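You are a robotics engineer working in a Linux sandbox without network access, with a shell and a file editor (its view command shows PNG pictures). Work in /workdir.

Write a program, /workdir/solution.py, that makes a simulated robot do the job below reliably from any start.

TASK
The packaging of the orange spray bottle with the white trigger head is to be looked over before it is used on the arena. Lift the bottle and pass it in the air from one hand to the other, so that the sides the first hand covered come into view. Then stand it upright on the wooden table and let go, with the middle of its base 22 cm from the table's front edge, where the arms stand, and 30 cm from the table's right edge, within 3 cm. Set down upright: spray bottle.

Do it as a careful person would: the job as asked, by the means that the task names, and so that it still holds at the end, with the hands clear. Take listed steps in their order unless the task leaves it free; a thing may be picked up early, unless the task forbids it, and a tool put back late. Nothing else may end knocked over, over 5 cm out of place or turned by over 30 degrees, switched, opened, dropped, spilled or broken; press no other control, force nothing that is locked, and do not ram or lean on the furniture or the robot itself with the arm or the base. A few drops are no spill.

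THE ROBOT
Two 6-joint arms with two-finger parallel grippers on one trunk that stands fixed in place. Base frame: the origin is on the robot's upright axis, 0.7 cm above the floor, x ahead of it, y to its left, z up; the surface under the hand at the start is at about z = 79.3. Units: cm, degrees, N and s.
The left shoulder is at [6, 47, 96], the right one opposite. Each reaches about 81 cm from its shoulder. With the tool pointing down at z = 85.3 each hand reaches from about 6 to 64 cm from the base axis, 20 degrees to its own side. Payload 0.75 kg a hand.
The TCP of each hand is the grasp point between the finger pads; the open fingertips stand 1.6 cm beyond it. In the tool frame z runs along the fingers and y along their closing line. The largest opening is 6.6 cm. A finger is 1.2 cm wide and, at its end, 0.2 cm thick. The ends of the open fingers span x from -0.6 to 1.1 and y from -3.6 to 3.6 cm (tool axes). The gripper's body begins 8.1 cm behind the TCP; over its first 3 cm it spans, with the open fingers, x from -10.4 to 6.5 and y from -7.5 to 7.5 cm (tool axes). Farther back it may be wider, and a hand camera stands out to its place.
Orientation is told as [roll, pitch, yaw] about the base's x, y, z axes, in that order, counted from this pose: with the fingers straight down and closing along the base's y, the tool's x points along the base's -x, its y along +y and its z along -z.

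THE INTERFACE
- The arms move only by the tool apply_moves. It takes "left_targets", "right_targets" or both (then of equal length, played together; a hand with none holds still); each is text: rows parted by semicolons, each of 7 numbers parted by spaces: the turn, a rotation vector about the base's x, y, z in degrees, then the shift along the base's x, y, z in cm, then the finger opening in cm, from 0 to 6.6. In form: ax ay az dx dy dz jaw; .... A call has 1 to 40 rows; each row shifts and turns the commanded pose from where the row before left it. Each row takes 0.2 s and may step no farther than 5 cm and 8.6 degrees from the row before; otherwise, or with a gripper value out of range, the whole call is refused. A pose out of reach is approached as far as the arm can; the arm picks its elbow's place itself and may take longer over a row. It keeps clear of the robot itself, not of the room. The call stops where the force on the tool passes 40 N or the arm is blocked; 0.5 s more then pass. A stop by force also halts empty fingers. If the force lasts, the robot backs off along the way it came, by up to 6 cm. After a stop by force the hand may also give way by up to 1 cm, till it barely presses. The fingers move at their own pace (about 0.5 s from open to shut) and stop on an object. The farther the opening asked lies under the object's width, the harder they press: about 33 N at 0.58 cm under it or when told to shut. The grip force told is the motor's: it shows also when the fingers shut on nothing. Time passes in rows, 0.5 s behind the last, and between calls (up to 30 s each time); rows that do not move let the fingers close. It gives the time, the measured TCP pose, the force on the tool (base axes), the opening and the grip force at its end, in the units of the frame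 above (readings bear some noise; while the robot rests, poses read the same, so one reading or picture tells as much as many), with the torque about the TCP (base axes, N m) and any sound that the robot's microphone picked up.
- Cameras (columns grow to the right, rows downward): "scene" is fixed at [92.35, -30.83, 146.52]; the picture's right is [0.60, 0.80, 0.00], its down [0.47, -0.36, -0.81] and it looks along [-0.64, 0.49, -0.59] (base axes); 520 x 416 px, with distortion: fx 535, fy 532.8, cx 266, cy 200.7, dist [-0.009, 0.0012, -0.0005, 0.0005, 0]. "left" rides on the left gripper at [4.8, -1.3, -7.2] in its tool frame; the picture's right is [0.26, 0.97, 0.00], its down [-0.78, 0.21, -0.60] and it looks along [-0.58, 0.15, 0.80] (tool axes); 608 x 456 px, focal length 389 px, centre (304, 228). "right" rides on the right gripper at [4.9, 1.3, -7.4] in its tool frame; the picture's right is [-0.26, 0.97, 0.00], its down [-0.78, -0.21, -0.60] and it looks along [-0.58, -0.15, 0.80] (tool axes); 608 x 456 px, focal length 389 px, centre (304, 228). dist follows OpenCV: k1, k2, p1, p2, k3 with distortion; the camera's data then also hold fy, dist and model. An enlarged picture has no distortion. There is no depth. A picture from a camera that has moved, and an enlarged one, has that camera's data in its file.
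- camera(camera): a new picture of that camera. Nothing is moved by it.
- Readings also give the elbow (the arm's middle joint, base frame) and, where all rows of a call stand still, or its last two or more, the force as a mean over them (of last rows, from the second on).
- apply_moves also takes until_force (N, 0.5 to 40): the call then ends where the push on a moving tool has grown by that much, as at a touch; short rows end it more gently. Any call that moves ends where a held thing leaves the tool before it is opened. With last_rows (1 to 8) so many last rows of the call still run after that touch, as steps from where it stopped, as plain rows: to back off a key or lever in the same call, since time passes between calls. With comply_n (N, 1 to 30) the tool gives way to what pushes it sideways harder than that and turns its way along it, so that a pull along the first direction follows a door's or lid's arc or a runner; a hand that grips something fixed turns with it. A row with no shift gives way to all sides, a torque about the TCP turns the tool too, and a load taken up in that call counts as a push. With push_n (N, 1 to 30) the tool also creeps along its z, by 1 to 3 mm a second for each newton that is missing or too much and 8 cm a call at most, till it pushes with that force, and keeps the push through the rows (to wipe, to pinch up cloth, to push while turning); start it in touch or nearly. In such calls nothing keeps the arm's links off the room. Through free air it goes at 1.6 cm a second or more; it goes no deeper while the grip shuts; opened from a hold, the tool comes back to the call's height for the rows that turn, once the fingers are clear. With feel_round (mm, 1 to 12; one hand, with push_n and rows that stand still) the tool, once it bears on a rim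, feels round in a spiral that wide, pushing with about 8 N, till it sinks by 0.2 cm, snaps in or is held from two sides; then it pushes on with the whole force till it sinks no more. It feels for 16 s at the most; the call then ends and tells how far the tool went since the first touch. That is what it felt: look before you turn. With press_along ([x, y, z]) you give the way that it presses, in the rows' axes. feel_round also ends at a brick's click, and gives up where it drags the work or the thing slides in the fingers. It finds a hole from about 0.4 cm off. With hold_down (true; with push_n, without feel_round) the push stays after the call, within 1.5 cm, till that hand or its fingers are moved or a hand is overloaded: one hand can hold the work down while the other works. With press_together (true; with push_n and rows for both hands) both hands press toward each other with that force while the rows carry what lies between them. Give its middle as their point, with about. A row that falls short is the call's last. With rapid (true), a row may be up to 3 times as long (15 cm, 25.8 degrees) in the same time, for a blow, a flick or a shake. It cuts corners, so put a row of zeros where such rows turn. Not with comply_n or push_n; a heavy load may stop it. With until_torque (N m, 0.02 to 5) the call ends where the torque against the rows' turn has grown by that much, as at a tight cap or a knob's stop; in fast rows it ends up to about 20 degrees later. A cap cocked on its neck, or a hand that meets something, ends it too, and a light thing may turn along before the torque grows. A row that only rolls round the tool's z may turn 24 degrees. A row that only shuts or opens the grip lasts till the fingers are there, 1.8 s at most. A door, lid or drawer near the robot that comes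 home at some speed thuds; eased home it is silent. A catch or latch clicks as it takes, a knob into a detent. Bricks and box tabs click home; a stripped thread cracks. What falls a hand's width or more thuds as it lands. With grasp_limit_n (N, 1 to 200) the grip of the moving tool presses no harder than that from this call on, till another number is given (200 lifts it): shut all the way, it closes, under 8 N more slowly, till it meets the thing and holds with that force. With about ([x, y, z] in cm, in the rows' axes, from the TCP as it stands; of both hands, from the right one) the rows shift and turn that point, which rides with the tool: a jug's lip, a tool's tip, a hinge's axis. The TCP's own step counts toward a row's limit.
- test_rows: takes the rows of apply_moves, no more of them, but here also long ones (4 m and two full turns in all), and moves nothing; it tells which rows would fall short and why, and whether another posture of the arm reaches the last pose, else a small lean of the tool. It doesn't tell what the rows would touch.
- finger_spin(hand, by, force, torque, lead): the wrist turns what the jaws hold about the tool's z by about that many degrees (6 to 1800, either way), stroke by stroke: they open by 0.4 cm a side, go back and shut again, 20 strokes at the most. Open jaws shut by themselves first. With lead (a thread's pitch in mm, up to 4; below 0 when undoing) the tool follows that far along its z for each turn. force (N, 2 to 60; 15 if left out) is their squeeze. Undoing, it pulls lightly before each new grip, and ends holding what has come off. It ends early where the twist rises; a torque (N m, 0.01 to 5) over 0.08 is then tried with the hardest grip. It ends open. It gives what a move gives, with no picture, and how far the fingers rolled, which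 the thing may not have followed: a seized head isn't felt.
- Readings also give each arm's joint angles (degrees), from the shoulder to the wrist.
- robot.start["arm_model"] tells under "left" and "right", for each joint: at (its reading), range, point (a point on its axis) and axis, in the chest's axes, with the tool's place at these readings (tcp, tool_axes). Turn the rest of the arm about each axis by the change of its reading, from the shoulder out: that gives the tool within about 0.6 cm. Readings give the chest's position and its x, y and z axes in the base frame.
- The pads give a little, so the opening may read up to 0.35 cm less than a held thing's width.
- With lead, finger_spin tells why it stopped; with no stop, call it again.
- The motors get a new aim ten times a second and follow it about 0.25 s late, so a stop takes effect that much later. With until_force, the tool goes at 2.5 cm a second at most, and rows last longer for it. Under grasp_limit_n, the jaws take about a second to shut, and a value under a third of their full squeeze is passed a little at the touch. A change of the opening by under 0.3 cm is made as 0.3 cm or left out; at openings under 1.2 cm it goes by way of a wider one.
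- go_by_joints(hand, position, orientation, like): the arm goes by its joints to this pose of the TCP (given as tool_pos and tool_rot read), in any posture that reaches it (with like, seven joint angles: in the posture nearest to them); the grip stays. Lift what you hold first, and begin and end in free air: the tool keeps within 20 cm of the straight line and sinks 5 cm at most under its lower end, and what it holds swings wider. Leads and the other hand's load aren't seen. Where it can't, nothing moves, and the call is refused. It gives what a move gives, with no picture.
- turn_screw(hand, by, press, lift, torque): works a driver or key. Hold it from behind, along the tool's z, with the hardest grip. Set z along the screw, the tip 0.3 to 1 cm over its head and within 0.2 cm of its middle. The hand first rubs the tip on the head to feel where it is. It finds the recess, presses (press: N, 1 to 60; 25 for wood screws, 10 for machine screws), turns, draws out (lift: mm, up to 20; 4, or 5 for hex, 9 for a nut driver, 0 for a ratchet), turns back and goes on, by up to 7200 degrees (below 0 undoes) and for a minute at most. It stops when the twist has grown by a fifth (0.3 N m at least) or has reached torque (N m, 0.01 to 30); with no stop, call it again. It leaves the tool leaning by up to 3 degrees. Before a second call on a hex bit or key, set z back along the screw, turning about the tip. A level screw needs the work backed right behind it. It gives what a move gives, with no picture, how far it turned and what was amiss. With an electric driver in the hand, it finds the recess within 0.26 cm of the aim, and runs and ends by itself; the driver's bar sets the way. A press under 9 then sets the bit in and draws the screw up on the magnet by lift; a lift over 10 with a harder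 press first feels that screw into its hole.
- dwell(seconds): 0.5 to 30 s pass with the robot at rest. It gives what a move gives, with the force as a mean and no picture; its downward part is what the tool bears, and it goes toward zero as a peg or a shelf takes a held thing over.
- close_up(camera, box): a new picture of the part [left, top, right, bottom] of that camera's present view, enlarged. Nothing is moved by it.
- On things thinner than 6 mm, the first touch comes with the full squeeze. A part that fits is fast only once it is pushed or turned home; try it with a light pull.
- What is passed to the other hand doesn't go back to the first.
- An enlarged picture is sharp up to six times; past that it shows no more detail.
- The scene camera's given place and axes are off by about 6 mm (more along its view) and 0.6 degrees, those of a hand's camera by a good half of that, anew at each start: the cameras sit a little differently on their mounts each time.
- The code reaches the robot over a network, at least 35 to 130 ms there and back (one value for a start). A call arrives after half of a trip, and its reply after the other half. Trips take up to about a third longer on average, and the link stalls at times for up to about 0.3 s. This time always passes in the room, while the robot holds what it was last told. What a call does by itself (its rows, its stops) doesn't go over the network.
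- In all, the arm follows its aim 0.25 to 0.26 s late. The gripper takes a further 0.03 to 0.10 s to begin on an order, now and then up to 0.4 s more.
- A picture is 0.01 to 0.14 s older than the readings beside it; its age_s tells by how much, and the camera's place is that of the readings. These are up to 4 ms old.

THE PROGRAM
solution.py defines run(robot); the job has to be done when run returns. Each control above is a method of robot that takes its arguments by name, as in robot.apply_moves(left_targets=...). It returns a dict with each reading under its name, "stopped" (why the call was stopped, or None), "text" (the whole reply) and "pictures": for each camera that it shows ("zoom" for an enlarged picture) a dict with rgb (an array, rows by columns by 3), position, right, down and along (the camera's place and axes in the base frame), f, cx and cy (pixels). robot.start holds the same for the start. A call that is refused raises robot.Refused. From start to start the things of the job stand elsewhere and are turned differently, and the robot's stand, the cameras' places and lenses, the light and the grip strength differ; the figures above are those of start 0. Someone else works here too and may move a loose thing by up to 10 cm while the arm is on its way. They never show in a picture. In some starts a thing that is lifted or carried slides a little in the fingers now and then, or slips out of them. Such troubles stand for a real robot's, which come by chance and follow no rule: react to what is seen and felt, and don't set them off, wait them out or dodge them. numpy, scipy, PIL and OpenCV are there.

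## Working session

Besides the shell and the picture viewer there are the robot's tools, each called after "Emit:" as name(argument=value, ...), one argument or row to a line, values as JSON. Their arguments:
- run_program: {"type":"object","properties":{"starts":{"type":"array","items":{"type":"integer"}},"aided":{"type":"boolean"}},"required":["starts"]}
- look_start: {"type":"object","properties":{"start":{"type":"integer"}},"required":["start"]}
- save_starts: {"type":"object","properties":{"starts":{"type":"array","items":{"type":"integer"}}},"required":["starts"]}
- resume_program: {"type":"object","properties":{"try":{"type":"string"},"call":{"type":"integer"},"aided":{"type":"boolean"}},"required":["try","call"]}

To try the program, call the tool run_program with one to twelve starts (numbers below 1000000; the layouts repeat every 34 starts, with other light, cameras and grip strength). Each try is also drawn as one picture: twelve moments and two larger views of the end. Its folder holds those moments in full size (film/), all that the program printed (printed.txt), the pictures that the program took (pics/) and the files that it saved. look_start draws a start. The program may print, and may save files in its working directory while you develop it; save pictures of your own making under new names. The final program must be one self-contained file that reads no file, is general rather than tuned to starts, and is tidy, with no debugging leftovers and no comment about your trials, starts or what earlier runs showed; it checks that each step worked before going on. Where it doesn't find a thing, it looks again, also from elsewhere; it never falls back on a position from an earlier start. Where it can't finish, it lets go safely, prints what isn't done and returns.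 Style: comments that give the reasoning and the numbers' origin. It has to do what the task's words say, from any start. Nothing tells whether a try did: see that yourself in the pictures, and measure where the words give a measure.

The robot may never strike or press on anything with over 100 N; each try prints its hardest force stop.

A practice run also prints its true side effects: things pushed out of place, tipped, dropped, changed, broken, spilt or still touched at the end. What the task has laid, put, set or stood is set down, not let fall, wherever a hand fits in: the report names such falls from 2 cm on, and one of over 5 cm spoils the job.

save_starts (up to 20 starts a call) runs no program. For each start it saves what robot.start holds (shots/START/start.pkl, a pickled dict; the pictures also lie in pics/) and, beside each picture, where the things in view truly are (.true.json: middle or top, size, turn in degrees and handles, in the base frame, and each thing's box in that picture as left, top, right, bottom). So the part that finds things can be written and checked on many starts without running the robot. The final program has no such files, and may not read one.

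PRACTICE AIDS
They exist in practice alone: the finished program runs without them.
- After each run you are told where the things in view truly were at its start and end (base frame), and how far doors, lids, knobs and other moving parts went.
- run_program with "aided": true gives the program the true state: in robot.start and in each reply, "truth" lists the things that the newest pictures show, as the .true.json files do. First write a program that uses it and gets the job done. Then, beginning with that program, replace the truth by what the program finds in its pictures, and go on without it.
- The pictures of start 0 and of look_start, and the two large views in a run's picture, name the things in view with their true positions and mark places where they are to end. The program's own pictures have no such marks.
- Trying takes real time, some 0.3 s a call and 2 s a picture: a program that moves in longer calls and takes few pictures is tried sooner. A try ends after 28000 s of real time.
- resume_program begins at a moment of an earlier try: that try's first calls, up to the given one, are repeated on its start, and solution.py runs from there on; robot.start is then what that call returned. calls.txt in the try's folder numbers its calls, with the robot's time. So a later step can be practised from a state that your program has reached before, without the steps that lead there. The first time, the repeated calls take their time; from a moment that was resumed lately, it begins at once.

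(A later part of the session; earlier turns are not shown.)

```bash
cd /workdir && ls && cat dev/build.sh && wc -l src/*.py && cat src/a_geom.py src/b_view.py src/c_bottle.py
```

```text
__pycache__
dev
pics
runs
shots
solution.py
src
src_bak15
start0
#!/bin/bash
cd /workdir; cat src/*.py > solution.py; [ "$1" = final ] || cat dev/debug.py $2 >> solution.py; python3 -m py_compile solution.py
   87 src/a_geom.py
   95 src/b_view.py
  197 src/c_bottle.py
  173 src/d_table.py
   99 src/e_arm.py
   83 src/f_grips.py
  410 src/g_job.py
 1144 total
"""Passes the orange spray bottle from the left hand to the right and stands it at its place.

1. Both hands take pictures of the table. The wood's grain in them tells the arms' errors and the
   top's height, and the front right corner tells where the bottle is to stand.
2. The bottle is found by fitting its shape to a picture.
3. The left hand lifts it by the head. The right hand takes its neck in the air, and the left
   lets go and backs off, which uncovers the sides that it held.
4. The right hand lowers it till the table bears it, lets go and looks at where it stands.

After any trouble the hands are freed, the bottle is sought anew and the job goes on from there.
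Units are cm and degrees.
"""
from itertools import combinations, cycle, product

import cv2
import numpy as np
from scipy.spatial.transform import Rotation

# ---------------------------------------------------------------- geometry

UP = np.array([0.0, 0.0, 1.0])
TOOL_DOWN = np.diag([-1.0, 1.0, -1.0])   # the tool's axes at roll = pitch = yaw = 0


def turn(vector):
    """Rotation matrix of a rotation vector in degrees."""
    return cv2.Rodrigues(np.radians(np.asarray(vector, float)))[0]


def turn_vector(matrix):
    return Rotation.from_matrix(matrix).as_rotvec(degrees=True)


def length(vector):
    return float(np.linalg.norm(vector))


def unit(vector):
    return np.asarray(vector, float) / max(length(vector), 1e-9)


def heading(vector):
    return float(np.degrees(np.arctan2(vector[1], vector[0])))


def wrap(angle):
    return (angle + 180.0) % 360.0 - 180.0


def turn_between(a, b):
    """Shortest rotation vector (degrees) that takes the unit vector a to b."""
    axis = np.cross(a, b)
    return unit(axis) * np.degrees(np.arctan2(length(axis), a @ b))


def pointing(azimuth, lean):
    """Tool axes for fingers that lean from straight down toward an azimuth, with the hand's
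    camera on the upper side. From there it looks down past the fingers at the table."""
    return turn([0, 0, azimuth]) @ turn([0, -lean, 0]) @ TOOL_DOWN @ turn([0, 0, 180])


class Pose:
    """A place p and the axes R (as columns)."""

    def __init__(self, p, R):
        self.p, self.R = np.array(p, float), np.array(R, float)

    def __matmul__(self, other):
        return Pose(self.p + self.R @ other.p, self.R @ other.R)

    def inverse(self):
        return Pose(-self.R.T @ self.p, self.R.T)

    def points(self, local):
        return np.asarray(local, float) @ self.R.T + self.p

    def shifted(self, by):
        return Pose(self.p + by, self.R)

    def turned(self, vector, about):
        R = turn(vector)
        return Pose(about + R @ (self.p - about), R @ self.R)

    def tilt(self):
        return length(turn_between(self.R[:, 2], UP))


# ---------------------------------------------------------------- pictures

# A finger as (z, x range, y range from its inner face) in the tool frame, with 0.4 cm to spare
# all round because the camera sits that much off its given place.
FINGER_SECTIONS = ((1.9, (-1.0, 1.0), (-0.4, 0.6)), (-6.0, (-1.8, 2.1), (-0.4, 3.4)))


class View:
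    """One picture with its camera. For a hand's camera, tool and opening mask the fingers."""

    def __init__(self, picture, tool=None, opening=0.0, wood=None):
        self.f = np.array([picture["f"], picture.get("fy", picture["f"])], float)
        self.centre = np.array([picture["cx"], picture["cy"]], float)
        axes = np.column_stack([picture["right"], picture["down"], picture["along"]])
        self.pose = Pose(picture["position"], Rotation.from_matrix(axes).as_matrix())
        rgb = np.ascontiguousarray(picture["rgb"])
        if picture.get("dist") is not None:
            lens = np.array([[self.f[0], 0, self.centre[0]], [0, self.f[1], self.centre[1]], [0, 0, 1]])
            rgb = cv2.undistort(rgb, lens, np.array(picture["dist"], float))
        self.rgb = rgb.astype(np.float32)
        self.shape = rgb.shape[:2]
        red, green, blue = cv2.split(cv2.GaussianBlur(self.rgb, (0, 0), 0.8))
        # Red against blue hardly changes in shade: about 0 on white, 0.3 on wood, 0.8 on orange.
        self.warmth = (red - blue) / (np.maximum(red, blue) + 15)
        hue = (green - blue) / np.maximum(red - blue, 1)        # 0 is red, 1 is yellow
        # In glare the red is clipped and orange shows as pale yellow; it still counts as orange.
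        glare = ramp(red, 240, 252) * ramp(hue, 0.5, 0.65) * ramp(red - blue, 35, 60)
        self.warmth = np.maximum(self.warmth, np.where(glare > 0, 0.65 * glare, -1))
        hue[glare > 0.5] = 0.6
        self.whiteness = 0.35 * np.log(blue + 20) - self.warmth
        self.free = np.ones(self.shape, np.uint8)
        self.free[[0, 1, -2, -1], :] = self.free[:, [0, 1, -2, -1]] = 0
        if tool is not None:
            for side in (-1, 1):
                corners = [(x, side * (opening / 2 + y), z)
                           for z, xs, ys in FINGER_SECTIONS for x in xs for y in ys]
                fill(self.free, self.hull(tool.points(corners))[0], 0)
        self.free = self.free > 0
        # The colour cast differs between cameras, so the limits go by the warmth of the wood.
        # White lies about 0.18 below it. The fingers are as neutral, but darker.
        if wood is None:
            brown = self.free & (self.warmth > 0.1) & (self.warmth < 0.5) & (red > 45)
            wood = np.median(self.warmth[brown]) if brown.any() else 0.25
        self.wood = wood
        self.orange = (self.warmth > 0.4 + 0.45 * wood) & (hue > 0.17) & (hue < 0.85) & (red > 45)
        self.white = (self.warmth < wood - 0.1) & (blue > 85)

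    def project(self, points):
        local = (np.asarray(points, float) - self.pose.p) @ self.pose.R
        depth = local[..., 2:]
        return self.centre + self.f * local[..., :2] / np.maximum(depth, 0.3), depth[..., 0]

    def rays(self, pixels):
        flat = (np.asarray(pixels, float) - self.centre) / self.f
        return np.concatenate([flat, np.ones_like(flat[..., :1])], -1) @ self.pose.R.T

    def at_height(self, pixels, z):
        rays = self.rays(pixels)
        return self.pose.p + rays * (z - self.pose.p[2]) / np.minimum(rays[..., 2:], -1e-3)

    def hull(self, points):
        """Outline of a convex body in the picture, and which of its points form it."""
        pixels = self.project(points)[0]
        order = cv2.convexHull(pixels.astype(np.float32), returnPoints=False)[:, 0]
        return pixels[order], order


class HandView(View):
    """A hand camera's picture. Its pose is the one that the arm's calibration gives."""

    def __init__(self, picture, arm):
        super().__init__(picture, arm.read, arm.width, arm.wood)
        self.arm, self.joints, self.read = arm, arm.joints, arm.read
        self.on_tool = arm.read.inverse() @ self.pose
        self.correct()

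    def correct(self):
        self.pose = self.arm.correction(self.joints) @ self.read @ self.on_tool.shifted(self.arm.mount)


def ramp(value, low, high):
    return np.clip((value - low) / (high - low), 0, 1)


def fill(image, polygon, value):
    cv2.fillConvexPoly(image, np.round(polygon * 8).astype(np.int32), value, shift=3)


def sample(image, pixels, smooth=True):
    pixels = np.asarray(pixels, np.float32)
    values = cv2.remap(image.astype(np.float32, copy=False), pixels[..., 0], pixels[..., 1],
                       cv2.INTER_LINEAR if smooth else cv2.INTER_NEAREST)
    return values.reshape(pixels.shape[:-1] + image.shape[2:])


# ---------------------------------------------------------------- the bottle

# Its frame: the origin in the middle of the base, x toward the nozzle, z up.
# The sizes (cm) were measured in pictures of it. Each part is convex.

def rings(*sections):
    """Points of level rings, each given as (height, half width, half thickness, squareness)."""
    angle = np.linspace(0, 2 * np.pi, 24, endpoint=False)
    circle = np.column_stack([np.cos(angle), np.sin(angle)])
    return np.vstack([np.column_stack([np.sign(circle) * abs(circle) ** (2 / square) * (a, b),
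                                       np.full(24, z)]) for z, a, b, square in sections])


def slab(half, bevel, *profile):
    """Points of a flat part with bevelled edges, from its profile in (x, z)."""
    outer = np.array(profile, float)
    sides = np.array([unit(side) for side in np.roll(outer, -1, 0) - outer])
    inward = np.column_stack([sides[:, 1], -sides[:, 0]])
    inner = outer + bevel * np.array([unit(way) for way in inward + np.roll(inward, 1, 0)])
    return np.array([(x, sign * y, z) for sign in (-1, 1)
                     for y, ring in ((half - bevel, outer), (half, inner)) for x, z in ring])


ORANGE, WHITE = 1, 2
PARTS = (
    (ORANGE, rings((0, 3.2, 2.0, 2.7), (0.8, 4.03, 2.5, 2.7), (8.2, 4.0, 2.52, 2.7),    # body
                   (9.5, 3.55, 2.25, 2.6), (13, 1.77, 1.6, 2.1))),
    (ORANGE, rings((13, 1.77, 1.6, 2.1), (14.1, 1.3, 1.3, 2))),                         # shoulder
    (ORANGE, rings((14.1, 1.3, 1.3, 2), (16.4, 1.3, 1.3, 2))),                          # neck
    (ORANGE, rings((16.4, 1.62, 1.62, 2), (18.15, 1.62, 1.62, 2))),                     # collar
    (ORANGE, rings((18.15, 1.0, 1.0, 2), (19.3, 1.0, 1.0, 2))),                         # stem
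    (ORANGE, slab(0.7, 0.1, (3.1, 19.9), (3.85, 20.1), (4.5, 17.5), (3.8, 17.6))),      # trigger
    (ORANGE, slab(0.7, 0.1, (3.8, 17.6), (4.5, 17.5), (4.2, 15.7), (3.7, 15.7))),
    (ORANGE, slab(0.8, 0.15, (4.25, 20.6), (4.25, 22.1), (5.6, 22.1), (5.6, 20.6))),    # nozzle
    (WHITE, slab(1.18, 0.2, (-3.85, 18.4), (-3.3, 20.8), (-2.75, 21.8), (-2.2, 22.15),  # head
                 (4.0, 22.5), (4.25, 22.2), (4.25, 20.35), (1.0, 19.4), (-3.5, 18.15))),
)
MIDDLE = np.array([0.0, 0.0, 11.0])
BELLY = np.array([0.0, 0.0, 8.0])        # about the middle of all that is orange
HALF_THICK = 2.5                         # so high is its axis when it lies on a flat side


def draw_bottle(view, bottle):
    """The picture's pixels labelled with the part that should show there (0: none)."""
    labels = np.zeros(view.shape, np.uint8)
    hulls = [view.hull(bottle.points(points)) for _, points in PARTS]
    eye = (bottle.inverse() @ view.pose).p
    distances = [length(eye - np.clip(eye, points.min(0), points.max(0))) for _, points in PARTS]
    for k in np.argsort(distances)[::-1]:
        fill(labels, hulls[k][0], int(k) + 1)
    return labels, hulls


def colours_of(labels):
    return np.array([0] + [colour for colour, _ in PARTS], np.uint8)[labels]


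def outline(view, bottle, spacing):
    """Points on the bottle where the colour should change: places, outward normals, colours."""
    labels, hulls = draw_bottle(view, bottle)
    places, normals, parts = [], [], []
    for k, (pixels, order) in enumerate(hulls):
        pixels, corners = np.vstack([pixels, pixels[:1]]), PARTS[k][1][np.r_[order, order[0]]]
        sides = np.diff(pixels, axis=0)
        sizes = np.maximum(np.linalg.norm(sides, axis=1), 1e-6)
        ends = np.r_[0, np.cumsum(sizes)]
        steps = np.arange(spacing / 2, ends[-1], spacing)
        side = np.searchsorted(ends, steps) - 1
        share = ((steps - ends[side]) / sizes[side])[:, None]
        places.append(corners[side] * (1 - share) + corners[side + 1] * share)
        normals.append(np.column_stack([sides[side, 1], -sides[side, 0]]) / sizes[side, None])
        parts.append(np.full(len(steps), k + 1))
    places, normals, parts = np.vstack(places), np.vstack(normals), np.concatenate(parts)
    pixels, depth = view.project(bottle.points(places))
    keep = (depth > 1) & (pixels > 4).all(1) & (pixels < np.array(view.shape[::-1]) - 5).all(1)
    places, normals, parts, pixels = places[keep], normals[keep], parts[keep], pixels[keep]

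    def at(image, offset):
        columns, rows = np.round(pixels + offset * normals).astype(int).T
        return image[rows, columns]

    colours = colours_of(parts)
    keep = (at(labels, -1.5) == parts) & (colours_of(at(labels, 2.0)) != colours) & at(view.free, 0)
    return places[keep], normals[keep], colours[keep]


def find_edges(view, pixels, normals, colours, reach):
    """For each outline point, how far along its normal the colour really ends, if it does."""
    steps = np.arange(-reach - 3, reach + 4)
    lines = pixels[:, None] + steps[None, :, None] * normals[:, None]
    orange = (colours == ORANGE)[:, None]
    value = np.where(orange, sample(view.warmth, lines), sample(view.whiteness, lines))
    inside = np.where(orange, sample(view.orange, lines), sample(view.white, lines)) > 0.5
    free = sample(view.free, lines) > 0.99
    drop = value[:, 1:-5] + value[:, 2:-4] - value[:, 4:-2] - value[:, 5:-1]
    usable = (inside[:, :-6] | inside[:, 1:-5]) & free[:, :-6] & free[:, 6:] & (drop > 0.16)
    # Any clear edge is as good as another, so among those the nearest wins.
    peak = (drop >= np.roll(drop, 1, 1)) & (drop >= np.roll(drop, -1, 1))
    peak[:, [0, -1]] = False
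    merit = np.minimum(drop, 0.5) * (usable & peak) * (1 - 0.5 * abs(steps[3:-3]) / reach)
    best, row = np.clip(merit.argmax(1), 1, 2 * reach - 1), np.arange(len(pixels))
    before, top, after = (drop[row, best + k] for k in (-1, 0, 1))
    fine = np.clip(0.5 * (after - before) / np.maximum(2 * top - before - after, 1e-3), -0.5, 0.5)
    return best - reach + fine, merit.max(1) > 0


def centre_on_colours(view, bottle, reach):
    """Shifts the bottle across the view, by up to reach cm, to where the colours suit it best."""
    depth = max(view.project(bottle.points(MIDDLE))[1], 8.0)
    pad = int(min(reach * view.f[0] / depth, 200) / 3) + 1
    colours = colours_of(draw_bottle(view, bottle)[0])
    score = 0
    for colour, seen in ((ORANGE, view.orange), (WHITE, view.white)):
        inner = (colours == colour)[::3, ::3].astype(np.float32)
        rim = cv2.dilate(inner, np.ones((7, 7))) - inner
        seen = np.pad((view.free * (seen - 0.3))[::3, ::3].astype(np.float32), pad)
        score = score + cv2.matchTemplate(seen, inner - 0.7 * rim, cv2.TM_CCORR)
    across = np.linspace(-1, 1, 2 * pad + 1) ** 2
    score = np.maximum(score, 1e-3) * (1 - 0.1 * (across + across[:, None]))
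    shift = 3.0 * (np.array(np.unravel_index(score.argmax(), score.shape))[::-1] - pad)
    return bottle.shifted(view.pose.R[:, :2] @ (shift / view.f * depth))


class Sighting:
    """The bottle fitted to one picture, from a guess that is off by about the given errors
    (cm along the axes and degrees about them). The guess settles what the picture can't tell."""

    def __init__(self, view, guess, place_error, turn_error, begin, axes=np.eye(3)):
        self.view, self.pose = view, begin
        self.edges = self.match = self.cover = 0.0
        errors = np.r_[np.broadcast_to(place_error, 3), np.broadcast_to(turn_error, 3)]
        root = np.kron(np.eye(2), axes) / errors
        trust = root @ root.T
        scale = view.f[0] / max(length(self.pose.points(MIDDLE) - view.pose.p), 12.0)  # px per cm
        for reach in (1.2, 1.2, 0.9, 0.7, 0.5, 0.4, 0.3, 0.3):                         # cm
            places, normals, colours = outline(view, self.pose, max(2.0, 0.25 * scale))
            if len(places) < 20:
                return
            pixels = view.project(self.pose.points(places))[0]
            offset, found = find_edges(view, pixels, normals, colours, max(3, int(reach * scale)))
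            targets = pixels + offset[:, None] * normals
            for _ in range(3):
                miss = self.improve(places, normals, targets, found, guess, trust,
                                    max(0.7, 0.3 * reach * scale))
        good = found & (abs(miss) < max(1.5, 0.2 * scale))
        self.edges, self.match = int(good.sum()), float(good.mean())
        colours = colours_of(draw_bottle(view, self.pose)[0]) * view.free
        agree = (colours == ORANGE) & view.orange | (colours == WHITE) & view.white
        self.cover = float(agree.sum() / max((colours > 0).sum(), 1))

    def improve(self, places, normals, targets, found, guess, trust, noise):
        """One Gauss-Newton step, in which edges far from the outline count for little."""
        view, pivot, points = self.view, self.pose.points(MIDDLE), self.pose.points(places)
        pixels, depth = view.project(points)
        miss = ((targets - pixels) * normals).sum(1)
        slope = np.column_stack([normals * view.f, -((pixels - view.centre) * normals).sum(1)])
        slope = slope / np.maximum(depth, 0.3)[:, None] @ view.pose.R.T
        J = np.column_stack([slope, np.radians(np.cross(points - pivot, slope))])
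        # Neighbouring points share their errors, so about five of them count as one.
        weight = found / (1 + (miss / noise) ** 2) ** 2 / (5 * noise ** 2)
        off = np.r_[pivot - guess.points(MIDDLE), turn_vector(self.pose.R @ guess.R.T)]
        step = np.linalg.solve(J.T * weight @ J + trust, J.T @ (weight * miss) - trust @ off)
        self.pose = self.pose.turned(step[3:], pivot).shifted(step[:3])
        return miss - J @ step


def best_of(sightings, edges, share):
    """The best sighting, or None, of those in which so many outline points lie on edges and such
    a share of outline and area looks right. Plain views reach 0.8; glare can halve that."""
    sound = [seen for seen in sightings if seen.edges >= edges and min(seen.match, seen.cover) >= share]
    return max(sound, key=lambda seen: seen.match * seen.cover * seen.edges ** 0.3, default=None)


def standing(place, yaw):
    return Pose(place, turn([0, 0, yaw]))


def lowest(bottle):
    return min(bottle.points(points)[:, 2].min() for _, points in PARTS)


def search(view, z):
    """Tries the bottle on the largest orange spots: standing, then lying on either flat side."""
    _, _, stats, centres = cv2.connectedComponentsWithStats(view.orange.astype(np.uint8))
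    areas = stats[1:, cv2.CC_STAT_AREA]
    spots = [centres[k + 1] for k in np.argsort(-areas)[:4] if areas[k] > 150]
    found = []
    for rolls, height, turn_error in (((0,), BELLY[2], (2, 2, 30)), ((90, -90), HALF_THICK, (6, 6, 30))):
        for spot, roll, yaw in product(spots, rolls, range(0, 360, 30)):
            R = turn([0, 0, yaw]) @ turn([roll, 0, 0])
            guess = Pose(view.at_height(spot, z + height) - R @ BELLY, R)
            found.append(Sighting(view, guess, (8, 8, 1), turn_error, centre_on_colours(view, guess, 5)))
        if any(seen.edges > 120 and seen.match > 0.75 for seen in found):
            break
    return best_of(found, 80, 0.55) or best_of(found, 100, 0.45)
```

```bash
cd /workdir && cat src/d_table.py src/e_arm.py
```

```text
# ---------------------------------------------------------------- the table

CELL = 0.125     # cm per pixel of a plan view; a picture from 40 cm up has about 0.1
DISTINCT = 0.035


class Plan:
    """Pictures of a hand's camera, redrawn as seen from above on one grid."""

    def __init__(self, views, z):
        spots = np.array([view.pose.p[:2] for view in views])
        self.low = spots.min(0) - 24
        self.x, self.y = np.meshgrid(*(np.arange(a, b, CELL) for a, b in zip(self.low, spots.max(0) + 24)))
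        self.colour, self.grain, self.seen = [], [], []
        for view in views:
            pixels = view.project(np.dstack([self.x, self.y, np.full_like(self.x, z)]))[0]
            colour = np.log(sample(view.rgb, pixels) + 10)
            seen = (sample(view.free, pixels) > 0.99).astype(np.float32)
            # The band from 0.15 to 0.75 cm keeps the grain and drops noise, shadows and gloss.
            fine, broad = (blur(colour.mean(2) * seen, size) / np.maximum(blur(seen, size), 1e-3)
                           for size in (0.15, 0.75))
            self.colour.append(colour)
            self.seen.append(seen)
            self.grain.append(np.clip(fine - broad, -0.1, 0.1) * seen)

    def matches(self, reach):
        """Patches of 6 cm found in two views: (view, place, other view, place there)."""
        half, reach, found = int(3 / CELL), int(reach / CELL), []
        rim = half + reach
        whole = [cv2.erode(seen, np.ones((2 * half + 1,) * 2)) for seen in self.seen]
        for row in range(rim, self.x.shape[0] - rim, half):
            for column in range(rim, self.x.shape[1] - rim, half):
                views = [k for k in range(len(whole)) if whole[k][row, column]]
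                for a, b in combinations(views, 2):
                    patch = self.grain[a][row - half:row + half + 1, column - half:column + half + 1]
                    field = self.grain[b][row - rim:row + rim + 1, column - rim:column + rim + 1]
                    score = cv2.matchTemplate(field, patch, cv2.TM_CCOEFF_NORMED)
                    j, i = np.unravel_index(score.argmax(), score.shape)
                    # Plain straight grain fits all along its lines: the best fit must stand out.
                    rivals = score.copy()
                    rivals[max(j - 4, 0):j + 5, max(i - 4, 0):i + 5] = 0
                    if score[j, i] > max(0.7, rivals.max() + DISTINCT) and 0 < min(i, j) and max(i, j) < 2 * reach:
                        shift = np.array([i + summit(score[j, i - 1:i + 2]),
                                          j + summit(score[j - 1:j + 2, i])]) - reach
                        place = self.low + CELL * np.array([column, row])
                        found.append((a, place, b, place + CELL * shift))
        return found


def blur(image, size):
    return cv2.GaussianBlur(image, (0, 0), size / CELL)


def summit(three):
    return 0.5 * (three[2] - three[0]) / max(2 * three[1] - three[0] - three[2], 1e-6)


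def calibrate(arms, views, z):
    """Finds the arms' joint offsets and the table's height from views of the wood's grain.

    Only with the right offsets and height does the grain fall on the same spot in all views.
    Arms and views get corrected. Returns the height, or None if too little was matched."""
    size = 9 * len(arms)
    # The wrist's joints are off the most; a camera sits some millimetres off its given place.
    # What the offsets don't explain (sag, play) is left to each view: 0.3 degrees and 0.1 cm.
    errors = np.r_[np.tile([1.5, 1, 1, 4, 2.5, 4] + [0.25] * 3, len(arms)),
                   np.tile([0.3] * 3 + [0.1] * 3, len(views)), 2.0]

    def apply(state):
        for arm, own in zip(arms, state[:size].reshape(-1, 9)):
            arm.offsets, arm.mount = own[:6], own[6:]
        for view, own in zip(views, state[size:-1].reshape(-1, 6)):
            view.correct()
            view.pose = view.pose.turned(own[:3], view.pose.p).shifted(own[3:])

    state = np.r_[np.concatenate([np.r_[arm.offsets, arm.mount] for arm in arms]),
                  np.zeros(6 * len(views) + 1)]
    # The steep views lie within 2.5 cm of each other at once. The slanted ones come within that
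    # reach when the first rounds have told the offsets roughly.
    slants = [length(turn_between(view.read.R @ view.on_tool.R[:, 2], -UP)) for view in views]
    for reach, slant in ((2.5, 15), (1.5, 35), (2.5, 90), (1.0, 90)):
        apply(state)
        used = [k for k in range(len(views)) if slants[k] < slant]
        found = [(used[a], p, used[b], q)
                 for a, p, b, q in Plan([views[k] for k in used], z + state[-1]).matches(reach)]
        if len(found) < 40:
            return None
        owner = np.array([(a, b) for a, _, b, _ in found])
        pixels = np.array([[views[k].project(np.r_[place, z + state[-1]])[0]
                            for k, place in ((a, p), (b, q))] for a, p, b, q in found])

        def misfit(state):
            apply(state)
            spots = np.zeros(pixels.shape)
            for k, view in enumerate(views):
                spots[owner == k] = view.at_height(pixels[owner == k], z + state[-1])[:, :2]
            # Pointing down as at the start, the fingertips are right within some millimetres.
            return np.r_[(spots[:, 0] - spots[:, 1]).ravel(), state / errors,
                         np.concatenate([arm.error_at_start() / 0.5 for arm in arms])]

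        miss, step = misfit(state), np.zeros(len(state))
        J = np.column_stack([(misfit(state + nudge) - miss) / 1e-3 for nudge in 1e-3 * np.eye(len(state))])
        weight = np.ones(len(miss))
        for noise in reach * np.repeat([0.4, 0.2, 0.1, 0.05], 2):      # false matches fade out
            apart = np.linalg.norm((miss + J @ step)[:2 * len(found)].reshape(-1, 2), axis=1)
            weight[:2 * len(found)] = np.repeat(1 / (noise * (1 + (apart / (2 * noise)) ** 2)) ** 2, 2)
            step = -np.linalg.solve(J.T * weight @ J, J.T @ (weight * miss))
        state = state + step
    calibrate.info = (state, owner, apart)
    apply(state)
    return z + state[-1]


class Table:
    """The top's front right corner as a pose: x runs away from the front edge, y from the right."""

    def __init__(self, corner):
        self.corner, self.z = corner, corner.p[2]

    def spot(self, from_front, from_right):
        return self.corner.points([from_front, from_right, 0])

    def measure(self, point):
        """(from the front edge, from the right edge, above the top)"""
        return self.corner.inverse().points(point)


def find_table(views, z):
    """The table's corner in levelled views, or None if an edge doesn't show clearly."""
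    plan = Plan(views, z)
    grain, count = np.array(plan.grain), np.sum(plan.seen, 0)
    # The floor is as brown as the top, but only at the top's height do the views agree.
    squares = (grain ** 2).sum(0)
    agreement = blur(grain.sum(0) ** 2 - squares, 0.6) / (blur(squares * (count - 1), 0.6) + 1e-9)
    vote = ((agreement - 0.5) * (count > 1))[::4, ::4].ravel()
    cells = np.column_stack([plan.x[::4, ::4].ravel(), plan.y[::4, ::4].ravel()])
    best = (0.0, None)
    for yaw in np.arange(-20.0, 20.1):
        local = cells @ turn([0, 0, yaw])[:2, :2]
        bins = [np.arange(a, b + 0.5, 0.5) for a, b in zip(local.min(0), local.max(0))]
        votes = np.histogram2d(*local.T, bins=bins, weights=vote)[0]
        inside = votes[::-1, ::-1].cumsum(0).cumsum(1)[::-1, ::-1]
        i, j = np.unravel_index(inside.argmax(), inside.shape)
        if inside[i, j] > best[0]:
            best = (inside[i, j], Pose(turn([0, 0, yaw]) @ [bins[0][i], bins[1][j], z], turn([0, 0, yaw])))
    if best[1] is None:
        return None

    # That outline is good to a few cm. Near it, each edge is the sharpest straight step in colour.
    colour = sum(c * s[..., None] for c, s in zip(plan.colour, plan.seen)) / np.maximum(count, 1)[..., None]
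    offsets, along = np.arange(-5, 6, CELL), np.arange(3, 34, 0.25)

    def edge(corner, axis):
        places = (corner.p[:2] + offsets[:, None, None] * corner.R[:2, axis]
                  + along[None, :, None] * corner.R[:2, 1 - axis] - plan.low) / CELL
        strip, seen = sample(colour, places), sample(count, places) > 0.99
        seen = seen[3:] & seen[:-3]
        steps = np.minimum(np.linalg.norm(strip[3:] - strip[:-3], axis=2), 0.4) * seen
        strength = steps.sum(1) / np.maximum(seen.sum(1), 48)      # 12 cm of it must be in view
        # The robot's own platform shows such steps too, farther out: take the innermost one.
        last = np.flatnonzero(strength >= 0.7 * strength.max())[-1]
        first = max(last - 4, 0)
        return strength.max(), offsets[first + strength[first:last + 1].argmax()] + 1.5 * CELL

    corners = [best[1].turned([0, 0, yaw], best[1].p) for yaw in np.arange(-12, 12.1, 0.25)]
    edges = np.array([[edge(corner, 0), edge(corner, 1)] for corner in corners])
    k = edges[:, :, 0].sum(1).argmax()
    find_table.info = (edges[k], agreement, colour)
    if edges[k, :, 0].min() < 0.22:      # the grain's own lines reach 0.16
        return None
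    return Table(Pose(corners[k].points([*edges[k, :, 1], 0]), corners[k].R))


# ---------------------------------------------------------------- the arms

OPEN = 6.6
NARROW = 4.5     # from the side, a finger must pass between the neck (1.3 cm out) and the trigger (3.7)
# Half a centimetre under the width of head (2.4) and neck (2.6) gives a grip of 20 N or more.
# Fingers told to shut would snap after a bottle that slips, and could fling it.
HOLD = 1.9


class Arm:
    """An arm's last readings, its kinematics, and how far it truly is from its readings."""

    def __init__(self, side, start):
        self.side, self.sign = side, 1 if side == "left" else -1
        model = start["arm_model"][side]
        chest = Pose(start["chest position"], np.array(start["chest axes"]).T)
        # Of the seven listed joints, one is a placeholder without an axis.
        self.real = [k for k, axis in enumerate(model["axis"]) if length(axis) > 0.5]
        self.home = np.array(model["at"])[self.real]
        self.limits = np.array(model["range"])[self.real]
        self.axes = np.array([unit(chest.R @ model["axis"][k]) for k in self.real])
        self.pivots = chest.points(model["point"])[self.real]
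        self.shoulder = self.pivots[0]
        tool_axes = Rotation.from_matrix(np.array(model["tool_axes"]).T).as_matrix()
        self.tool = chest @ Pose(model["tcp"], tool_axes)
        self.offsets, self.mount = np.zeros(6), np.zeros(3)      # of the joints and of the camera
        self.wood = None          # how warm the table looks to this hand's camera
        self.jaw = self.gape = OPEN     # the opening asked for now, and the one to let go with
        self.held = None          # the bottle's pose in the tool frame, while this hand has it
        self.update(start)

    def update(self, reply):
        rot = Rotation.from_euler("xyz", reply[self.side + "_tool_rot"], degrees=True)
        self.read = Pose(reply[self.side + "_tool_pos"], rot.as_matrix() @ TOOL_DOWN)
        self.joints = np.array(reply[self.side + "_joint angles"])[self.real]
        self.width, self.squeeze = reply[self.side + "_gripper_width"], reply[self.side + "_finger_force"]

    def forward(self, joints):
        """The tool's pose, and each joint's axis and a point on it."""
        link, axes, pivots = Pose(np.zeros(3), np.eye(3)), [], []
        for axis, pivot, angle in zip(self.axes, self.pivots, joints - self.home):
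            axes.append(link.R @ axis)
            pivots.append(link.points(pivot))
            link = link.turned(axes[-1] * angle, pivots[-1])
        return link @ self.tool, np.array(axes), np.array(pivots)

    def correction(self, joints):
        """What turns a pose as it is read at these joint angles into the true one."""
        return self.forward(joints + self.offsets)[0] @ self.forward(joints)[0].inverse()

    def error_at_start(self):
        return self.forward(self.home + self.offsets)[0].p - self.tool.p

    @property
    def pose(self):
        return self.correction(self.joints) @ self.read

    def solve(self, goal, joints=None):
        """Follows the straight way to goal. Returns the joint readings there and whether the
        arm gets there without running into a joint's stop."""
        joints = (self.joints if joints is None else joints) + self.offsets
        begin = self.forward(joints)[0]
        shift, swing = goal.p - begin.p, turn_vector(goal.R @ begin.R.T)
        count, free = int(max(length(shift) / 4, length(swing) / 6)) + 1, True
        for share in np.r_[np.repeat(np.arange(1, count + 1) / count, 2), np.ones(8)]:
            tool, axes, pivots = self.forward(joints)
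            # The turn is weighted by the hand's length of 20 cm; damping calms a stretched arm.
            miss = np.r_[begin.p + share * shift - tool.p,
                         20 * np.radians(turn_vector(turn(share * swing) @ begin.R @ tool.R.T))]
            J = np.vstack([np.cross(axes, tool.p - pivots).T, 20 * axes.T])
            step = np.degrees(J.T @ np.linalg.solve(J @ J.T + np.eye(6), miss))
            joints = np.clip(joints + step / max(1, abs(step).max() / 20), *self.limits.T)
            free = free and (joints != self.limits.T).all()
        return joints - self.offsets, free and length(miss) < 0.3

    def posture(self, goal):
        """Joint readings for goal, wherever the arm is now. They are sought from the posture of
        the start, swung toward goal and with the wrist's roll in mid-range."""
        swing = wrap(heading(goal.p - self.shoulder) - heading(self.tool.p - self.shoulder))
        return self.solve(goal, np.r_[self.home[0] + swing * self.axes[0, 2], self.home[1:5], 0])[0]

    def slack(self, joints):
        """How far (degrees) a posture is from a joint's stop, a straight wrist or a stretched arm
        (elbow at about 27). Near those, the joints' friction reads as a great force on the tool."""
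        return min((joints - self.limits[:, 0]).min(), (self.limits[:, 1] - joints).min(),
                   joints[2] - 27, abs(joints[4]) - 5)

    def ease(self, poses):
        """The least slack on the way through these poses; -1 if one is out of reach. An empty hand
        can take any posture first; one with the bottle has to go on from where it is."""
        joints, least = self.posture(poses[0]) if self.held is None else self.joints, np.inf
        for pose in poses:
            joints, reached = self.solve(pose, joints)
            if not reached:
                return -1.0
            least = min(least, self.slack(joints))
        return least
```

```bash
cd /workdir && cat src/f_grips.py; cat dev/debug.py; cat dev/sum.py; cat dev/common.py
```

```text
# ---------------------------------------------------------------- the grips

# The first hand takes the head by its flat cheeks, right over the stem, so the bottle hangs upright.
HEAD_GRIP = np.array([0.2, 0.0, 20.3])
# The second takes the neck. That leaves cheeks and label in view, and the wider collar (from
# 16.4 cm up) can't slide through the fingers.
NECK_GRIP = np.array([0.0, 0.0, 14.85])


class Grip:
    """A tool pose in the bottle's frame, with the stations (offsets) on the way in, the opening
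    to come in with, and the twist by which the closing fingers will turn the bottle."""

    def __init__(self, pose, stations, gape=OPEN, twist=0.0):
        self.pose, self.stations, self.gape, self.twist = pose, [*stations, np.zeros(3)], gape, twist

    def poses(self, bottle, onward=()):
        """The tool's poses on the way in, and as it takes the bottle through the poses onward."""
        return ([bottle @ self.pose.shifted(station) for station in self.stations]
                + [pose @ self.pose for pose in onward])


def head_grips():
    """Best first: leaning in over the nozzle, the hand leaves the bottle's back to the other one
    and its camera sees the whole bottle. Other leans and skews serve where that is hard to reach."""
    for azimuth, lean, skew in ((180, 65, 0), (180, 78, 0), (180, 50, 0), (180, 78, 10), (180, 78, 18),
                                (180, 65, -15), (180, 25, 0), (180, 0, 0), (0, 0, 0)):
        # The way in is steep: at the last station the fingers are still 2 cm above the head.
        way_in = turn([0, 0, azimuth]) @ [-np.tan(np.radians(0.7 * (lean - 30))), 0, 1]
        yield Grip(Pose(HEAD_GRIP, pointing(azimuth + skew, lean)), (14 * way_in, 5.5 * way_in), twist=skew)


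def neck_grip(skew):
    """Nearly level fingers pass under the head's tail: from behind, or from skew degrees aside."""
    R = turn([0, 0, skew])
    return Grip(Pose(NECK_GRIP + 0.2 * R[:, 0], pointing(skew, 85)), (R @ (-13, 0, 5), R @ (-6, 0, 1.5)),
                OPEN if abs(skew) < 45 else NARROW)


def lying_grips(bottle, shoulder, most_pitch):
    """Grips from above on a lying bottle's neck. Leaning away from the shoulder adds reach.
    The fingers may pitch along the neck, but a roll round it brings one tip nearer to the table:
    it is kept to 15 degrees, and the grip is made shallower by as much as the tip sinks."""
    down = unit(-bottle.R[2] * (1, 1, 0))
    away = unit((bottle.points(NECK_GRIP) - shoulder) * (1, 1, 0)) @ bottle.R
    for lean, sign in product((0, 25, 50), (1, -1)):
        pitch, roll = min(lean * away[2], most_pitch), np.clip(lean * away @ np.cross(UP, down), -15, 15)
        R = (turn(roll * UP) @ turn(pitch * np.cross(down, UP))
             @ np.column_stack([sign * UP, np.cross(down, sign * UP), down]))
        # The tips, 1.6 cm beyond the TCP, are to go as deep as the neck's underside (1.3 cm).
        depth = 1.3 - 1.6 * np.cos(np.radians(pitch)) - 0.03 * abs(roll)
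        # The fingers keep 0.3 cm off the trigger's side and come the last bit straight down.
        # Pitched over the shoulder, they move up to the collar so as not to shut on the slope.
        place = NECK_GRIP + (-0.3, 0, 0.025 * max(pitch, 0) - 0.3) + depth * down
        yield Grip(Pose(place, R), (R @ (7, 0, -16), turn(roll * UP) @ (-4.5 * down)), NARROW)


def tipped(bottle, rise, swing=0.0):
    """A lying bottle, raised and swung (degrees) about its heel, which stays on the table."""
    hinge = unit(np.cross(bottle.R[:, 2], UP))
    heel = bottle.p + 2.2 * np.cross(bottle.R[:, 2], hinge)      # the base's rounded rim
    return bottle.turned(rise * hinge, heel).turned(swing * UP, heel)


def rising(bottle, swing):
    """Poses that stand a lying bottle up: the head comes off the table, swings round, and rises."""
    steps = [(10, 0)] + [(20, angle) for angle in np.linspace(0, swing, abs(swing) // 20 + 1)]
    steps += [(rise, swing) for rise in np.linspace(20, bottle.tilt(), 6)[1:]]
    return [tipped(bottle, *step) for step in steps]


def easiest(options, ease, enough=40.0):
    """The first option whose ease is enough, else the easiest, or None if none can be done."""
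    best, most = None, 3.0
    for option in options:
        value = ease(option)
        if value >= enough:
            return option
        if value > most:
            best, most = option, value
    return best




# ======== dev instrumentation (not in the final program)
import pickle as _pk, time as _t, traceback as _tb
np.set_printoptions(suppress=True, precision=1, linewidth=220)
_F = open('log.txt', 'w'); _S = dict(n=0, truth=None, pics=[], calls=0, raw=None)
def _log(*a): _F.write(' '.join(map(str, a)) + '\n'); _F.flush()
def _tr():
    b = [t for t in _S['truth'] or [] if t['name'] == 'small spray bottle']
    if not b: return ''
    b = b[0]; n = turn([0, 0, b.get('yaw', 0) + 180])[:, 0]
    return 'TRUE mid %s foot %.1f yaw %.0f tilt %s' % (np.array(b['centre']) - .8 * n, b['foot_top_z'][0], wrap(b.get('yaw', 0) + 180), b.get('tilt'))
def _ps(p): return 'mid %s foot %.1f yaw %.0f tilt %s' % (p.points([0, 0, 11.25]), p.p[2], heading(p.R[:, 0]), turn_between(UP, p.R[:, 2])[:2])
class _R:
    def __init__(s, r): s.r = r; s.start = r.start; s.Refused = r.Refused
    def __getattr__(s, k):
        def f(**kw):
            o = getattr(s.r, k)(**kw); _S['calls'] += 1
            _S['truth'] = o.get('truth', _S['truth'])
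            if k == 'camera': _S['raw'] = o['pictures'][kw['camera']]; _S['cam'] = kw['camera']
            if k == 'go_by_joints': _log('#%d %.0fs' % (_S['calls'], o['time_s']), 'JOINTS', kw['hand'], np.array(kw['like']), '->', np.array(o[kw['hand'] + '_joint angles']), np.array(o[kw['hand'] + '_tool_pos']), o['stopped'])
            if k == 'apply_moves':
                _S['last'] = {a: b for a, b in o.items() if a not in ('text', 'truth', 'pictures')}
                for h in ('left', 'right'):
                    if h + '_targets' in kw:
                        rows = np.array([r.split() for r in kw[h + '_targets'].split(';')], float)
                        _log('#%d %.0fs' % (_S['calls'], o['time_s']), h[0], len(rows), rows[:, 3:6].sum(0), '->', np.array(o[h + '_tool_pos']), 'F', np.round(o.get(h + '_mean force', o[h + '_contact_force'])), 'w', o[h + '_gripper_width'], o[h + '_finger_force'], (o['stopped'] or '')[:75], *[str(v) for a, v in o.items() if 'sound' in a or 'heard' in a])
            return o
        return f
def _wrap(name, after):
    old = getattr(Job, name)
    def new(self, *a, **k):
        o = old(self, *a, **k); after(self, o, *a); return o
    setattr(Job, name, new)
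def _pic(self, v, arm=None):
    _S['pics'].append((_S['calls'], _S['cam'], _S['raw'], _S.get('last'), _S['truth'], arm and (arm.offsets.copy(), arm.mount.copy(), arm.wood)))
def _draw(s, tag):
    v = s.view; im = v.rgb[..., ::-1].astype('u1').copy()
    for u in v.project(s.pose.points(outline(v, s.pose, 3)[0]))[0]: cv2.circle(im, tuple(np.round(u * 8).astype(int)), 6, (0, 255, 0), -1, shift=3)
    cv2.imwrite('fit_%03d_%s.jpg' % (_S['calls'], tag), im)
_best = best_of
def best_of(ss, *a):
    o = _best(ss, *a)
    s = o or max(ss, key=lambda s: s.match * s.cover, default=None)
    if s is None: _log('  look', _S['calls'], _S['cam'], 'NOTHING', _tr()); return o
    arm = getattr(s.view, 'arm', None)
    _S.setdefault('looks', []).append((_S['calls'], s.pose.p, s.pose.R, a, s.edges, s.match, s.cover, o is not None))
    _log('  look', _S['calls'], _S['cam'], '' if o else 'BAD', s.edges, '%.2f %.2f' % (s.match, s.cover), _ps(s.pose), 'tcp', (s.pose.inverse() @ arm.pose).p if arm else '', '|', _tr()); _draw(s, _S['cam'])
    return o
_print = print
def print(*a): _log('>>>', *a); _print(*a)
def _survey(self, o, *a):
    st, ow, d = calibrate.info
    _log('survey', st[:9], st[9:18], 'n', np.bincount(ow[d < .15].ravel()), 'of', len(d), 'edges', np.round(find_table.info[0].ravel(), 2).tolist())
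    _log('GOAL', np.round(self.table.spot(22, 30), 2).tolist(), 'yaw %.1f' % heading(self.table.corner.R[:, 0])); _S['table'] = (self.table.corner.p, self.table.corner.R)
_wrap('picture', _pic); _wrap('survey', _survey)
_run = run
def run(robot):
    try: _run(_R(robot))
    except Exception: _log(_tb.format_exc()); raise
    finally: _pk.dump({k: _S.get(k) for k in ('pics', 'looks', 'table')} | {'start': robot.start}, open('log.pkl', 'wb'))
# one line per run: goal error, end error, troubles, stops, weakest accepted looks
exec(open('dev/common.py').read()); import re
for d in sorted(sum((glob.glob('runs/%s_start*'%a) for a in sys.argv[1:]),[]),key=lambda d:(d[:8],int(d.split('start')[1]))):
    st=int(d.split('start')[1]); t=open(d+'/log.txt').read(); g,yaw=truegoal(st)
    m=re.findall(r'GOAL (\[.*\])',t); e=re.findall(r'of (\d+) edges (\[.*\])',t); tr=re.findall(r'TRUE mid \[(.*?)\]',t)
    L=pickle.load(open(d+'/log.pkl','rb'))['looks'] or []
    weak=lambda n:'%d/%.2f/%.2f'%tuple(np.min([l[4:7] for l in L if l[7] and l[3][0]==n] or [[0,0,0]],0))
    print(d[5:],'est',m and np.round(np.array(eval(m[-1]))[:2]-g,1),'end',tr and np.round(np.array(tr[-1].split(),float)[:2]-g,1),e and (e[-1][0],eval(e[-1][1])[::2]),'look',weak(50),'hand',weak(20),'BAD',t.count('BAD'),'stops',t.count('stopped'))
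    S=pickle.load(open(d+'/log.pkl','rb')); b=[x for x in S['start'].get('truth',[]) if x['name']=='small spray bottle']
    ls=t.split('\n')
    if b and tr and length(np.array(tr[0].split(),float)[:2]-b[0]['centre'][:2])>1.5: print('   MOVED before find',b[0]['centre'],tr[0])
    for k,l in enumerate(ls):
        if 'Trouble' in l:
            f=lambda ls:next((x[x.index('TRUE')+5:] for x in ls if 'TRUE' in x),None)
            print('  ',l[13:],'|',f(ls[k::-1]),'->',f(ls[k:]))
import pickle,sys,glob,json,time
sys.path.insert(0,'dev'); from mont import mont
for f in sorted(glob.glob('src/*.py')): exec(compile(open(f).read(),f,'exec'))
np.set_printoptions(suppress=True,precision=2,linewidth=200)
def toolof(c,r): return Pose(r[c+'_tool_pos'],Rotation.from_euler('xyz',r[c+'_tool_rot'],degrees=True).as_matrix()@TOOL_DOWN)
def viewof(l):
    c,p,r,T=l
    return View(p,toolof(c,r),r[c+'_gripper_width']) if c in('left','right') else View(p)
def truebottle(T):
    b=[t for t in T if t['name']=='small spray bottle'][0]
    R=turn([0,0,b['yaw']+180]); return Pose(np.r_[b['centre'][:2],b['foot_top_z'][0]]-0.9*R[:,0],R)
def overlay(v,pose,col=(0,255,0),im=None):
    im=v.rgb[...,::-1].astype('u1').copy() if im is None else im
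    P,N,C=outline(v,pose,3)
    for u in v.project(pose.points(P))[0]: cv2.circle(im,tuple(np.round(u*8).astype(int)),6,col,-1,shift=3)
    return im
def truegoal(start):
    # goal relative to the dials/trophy is fixed; use the strip plus a finer yaw from far-apart things
    s=start%34
    T={t['name']:t for k in (s,s+34) if k<40 for t in json.load(open(f'shots/{k}/pics/000_scene.true.json'))['things']}
    if 'trophy cup' in T and 'table front strip' in T:
        d=np.array(T['trophy cup']['centre'][:2])-T['table front strip']['top'][:2]
        yaw=heading(d)-heading([20.2,-44.9])
    else: yaw=T['small spray bottle']['yaw']+90
    R=turn([0,0,yaw])
    if 'table front strip' in T: return np.array(T['table front strip']['top'][:2])+R[:2,:2]@[8.2,-45],yaw
    if 'trophy cup' in T: return np.array(T['trophy cup']['centre'][:2])+R[:2,:2]@[-12,-.1],yaw
    return np.array([np.nan,np.nan]),yaw
```

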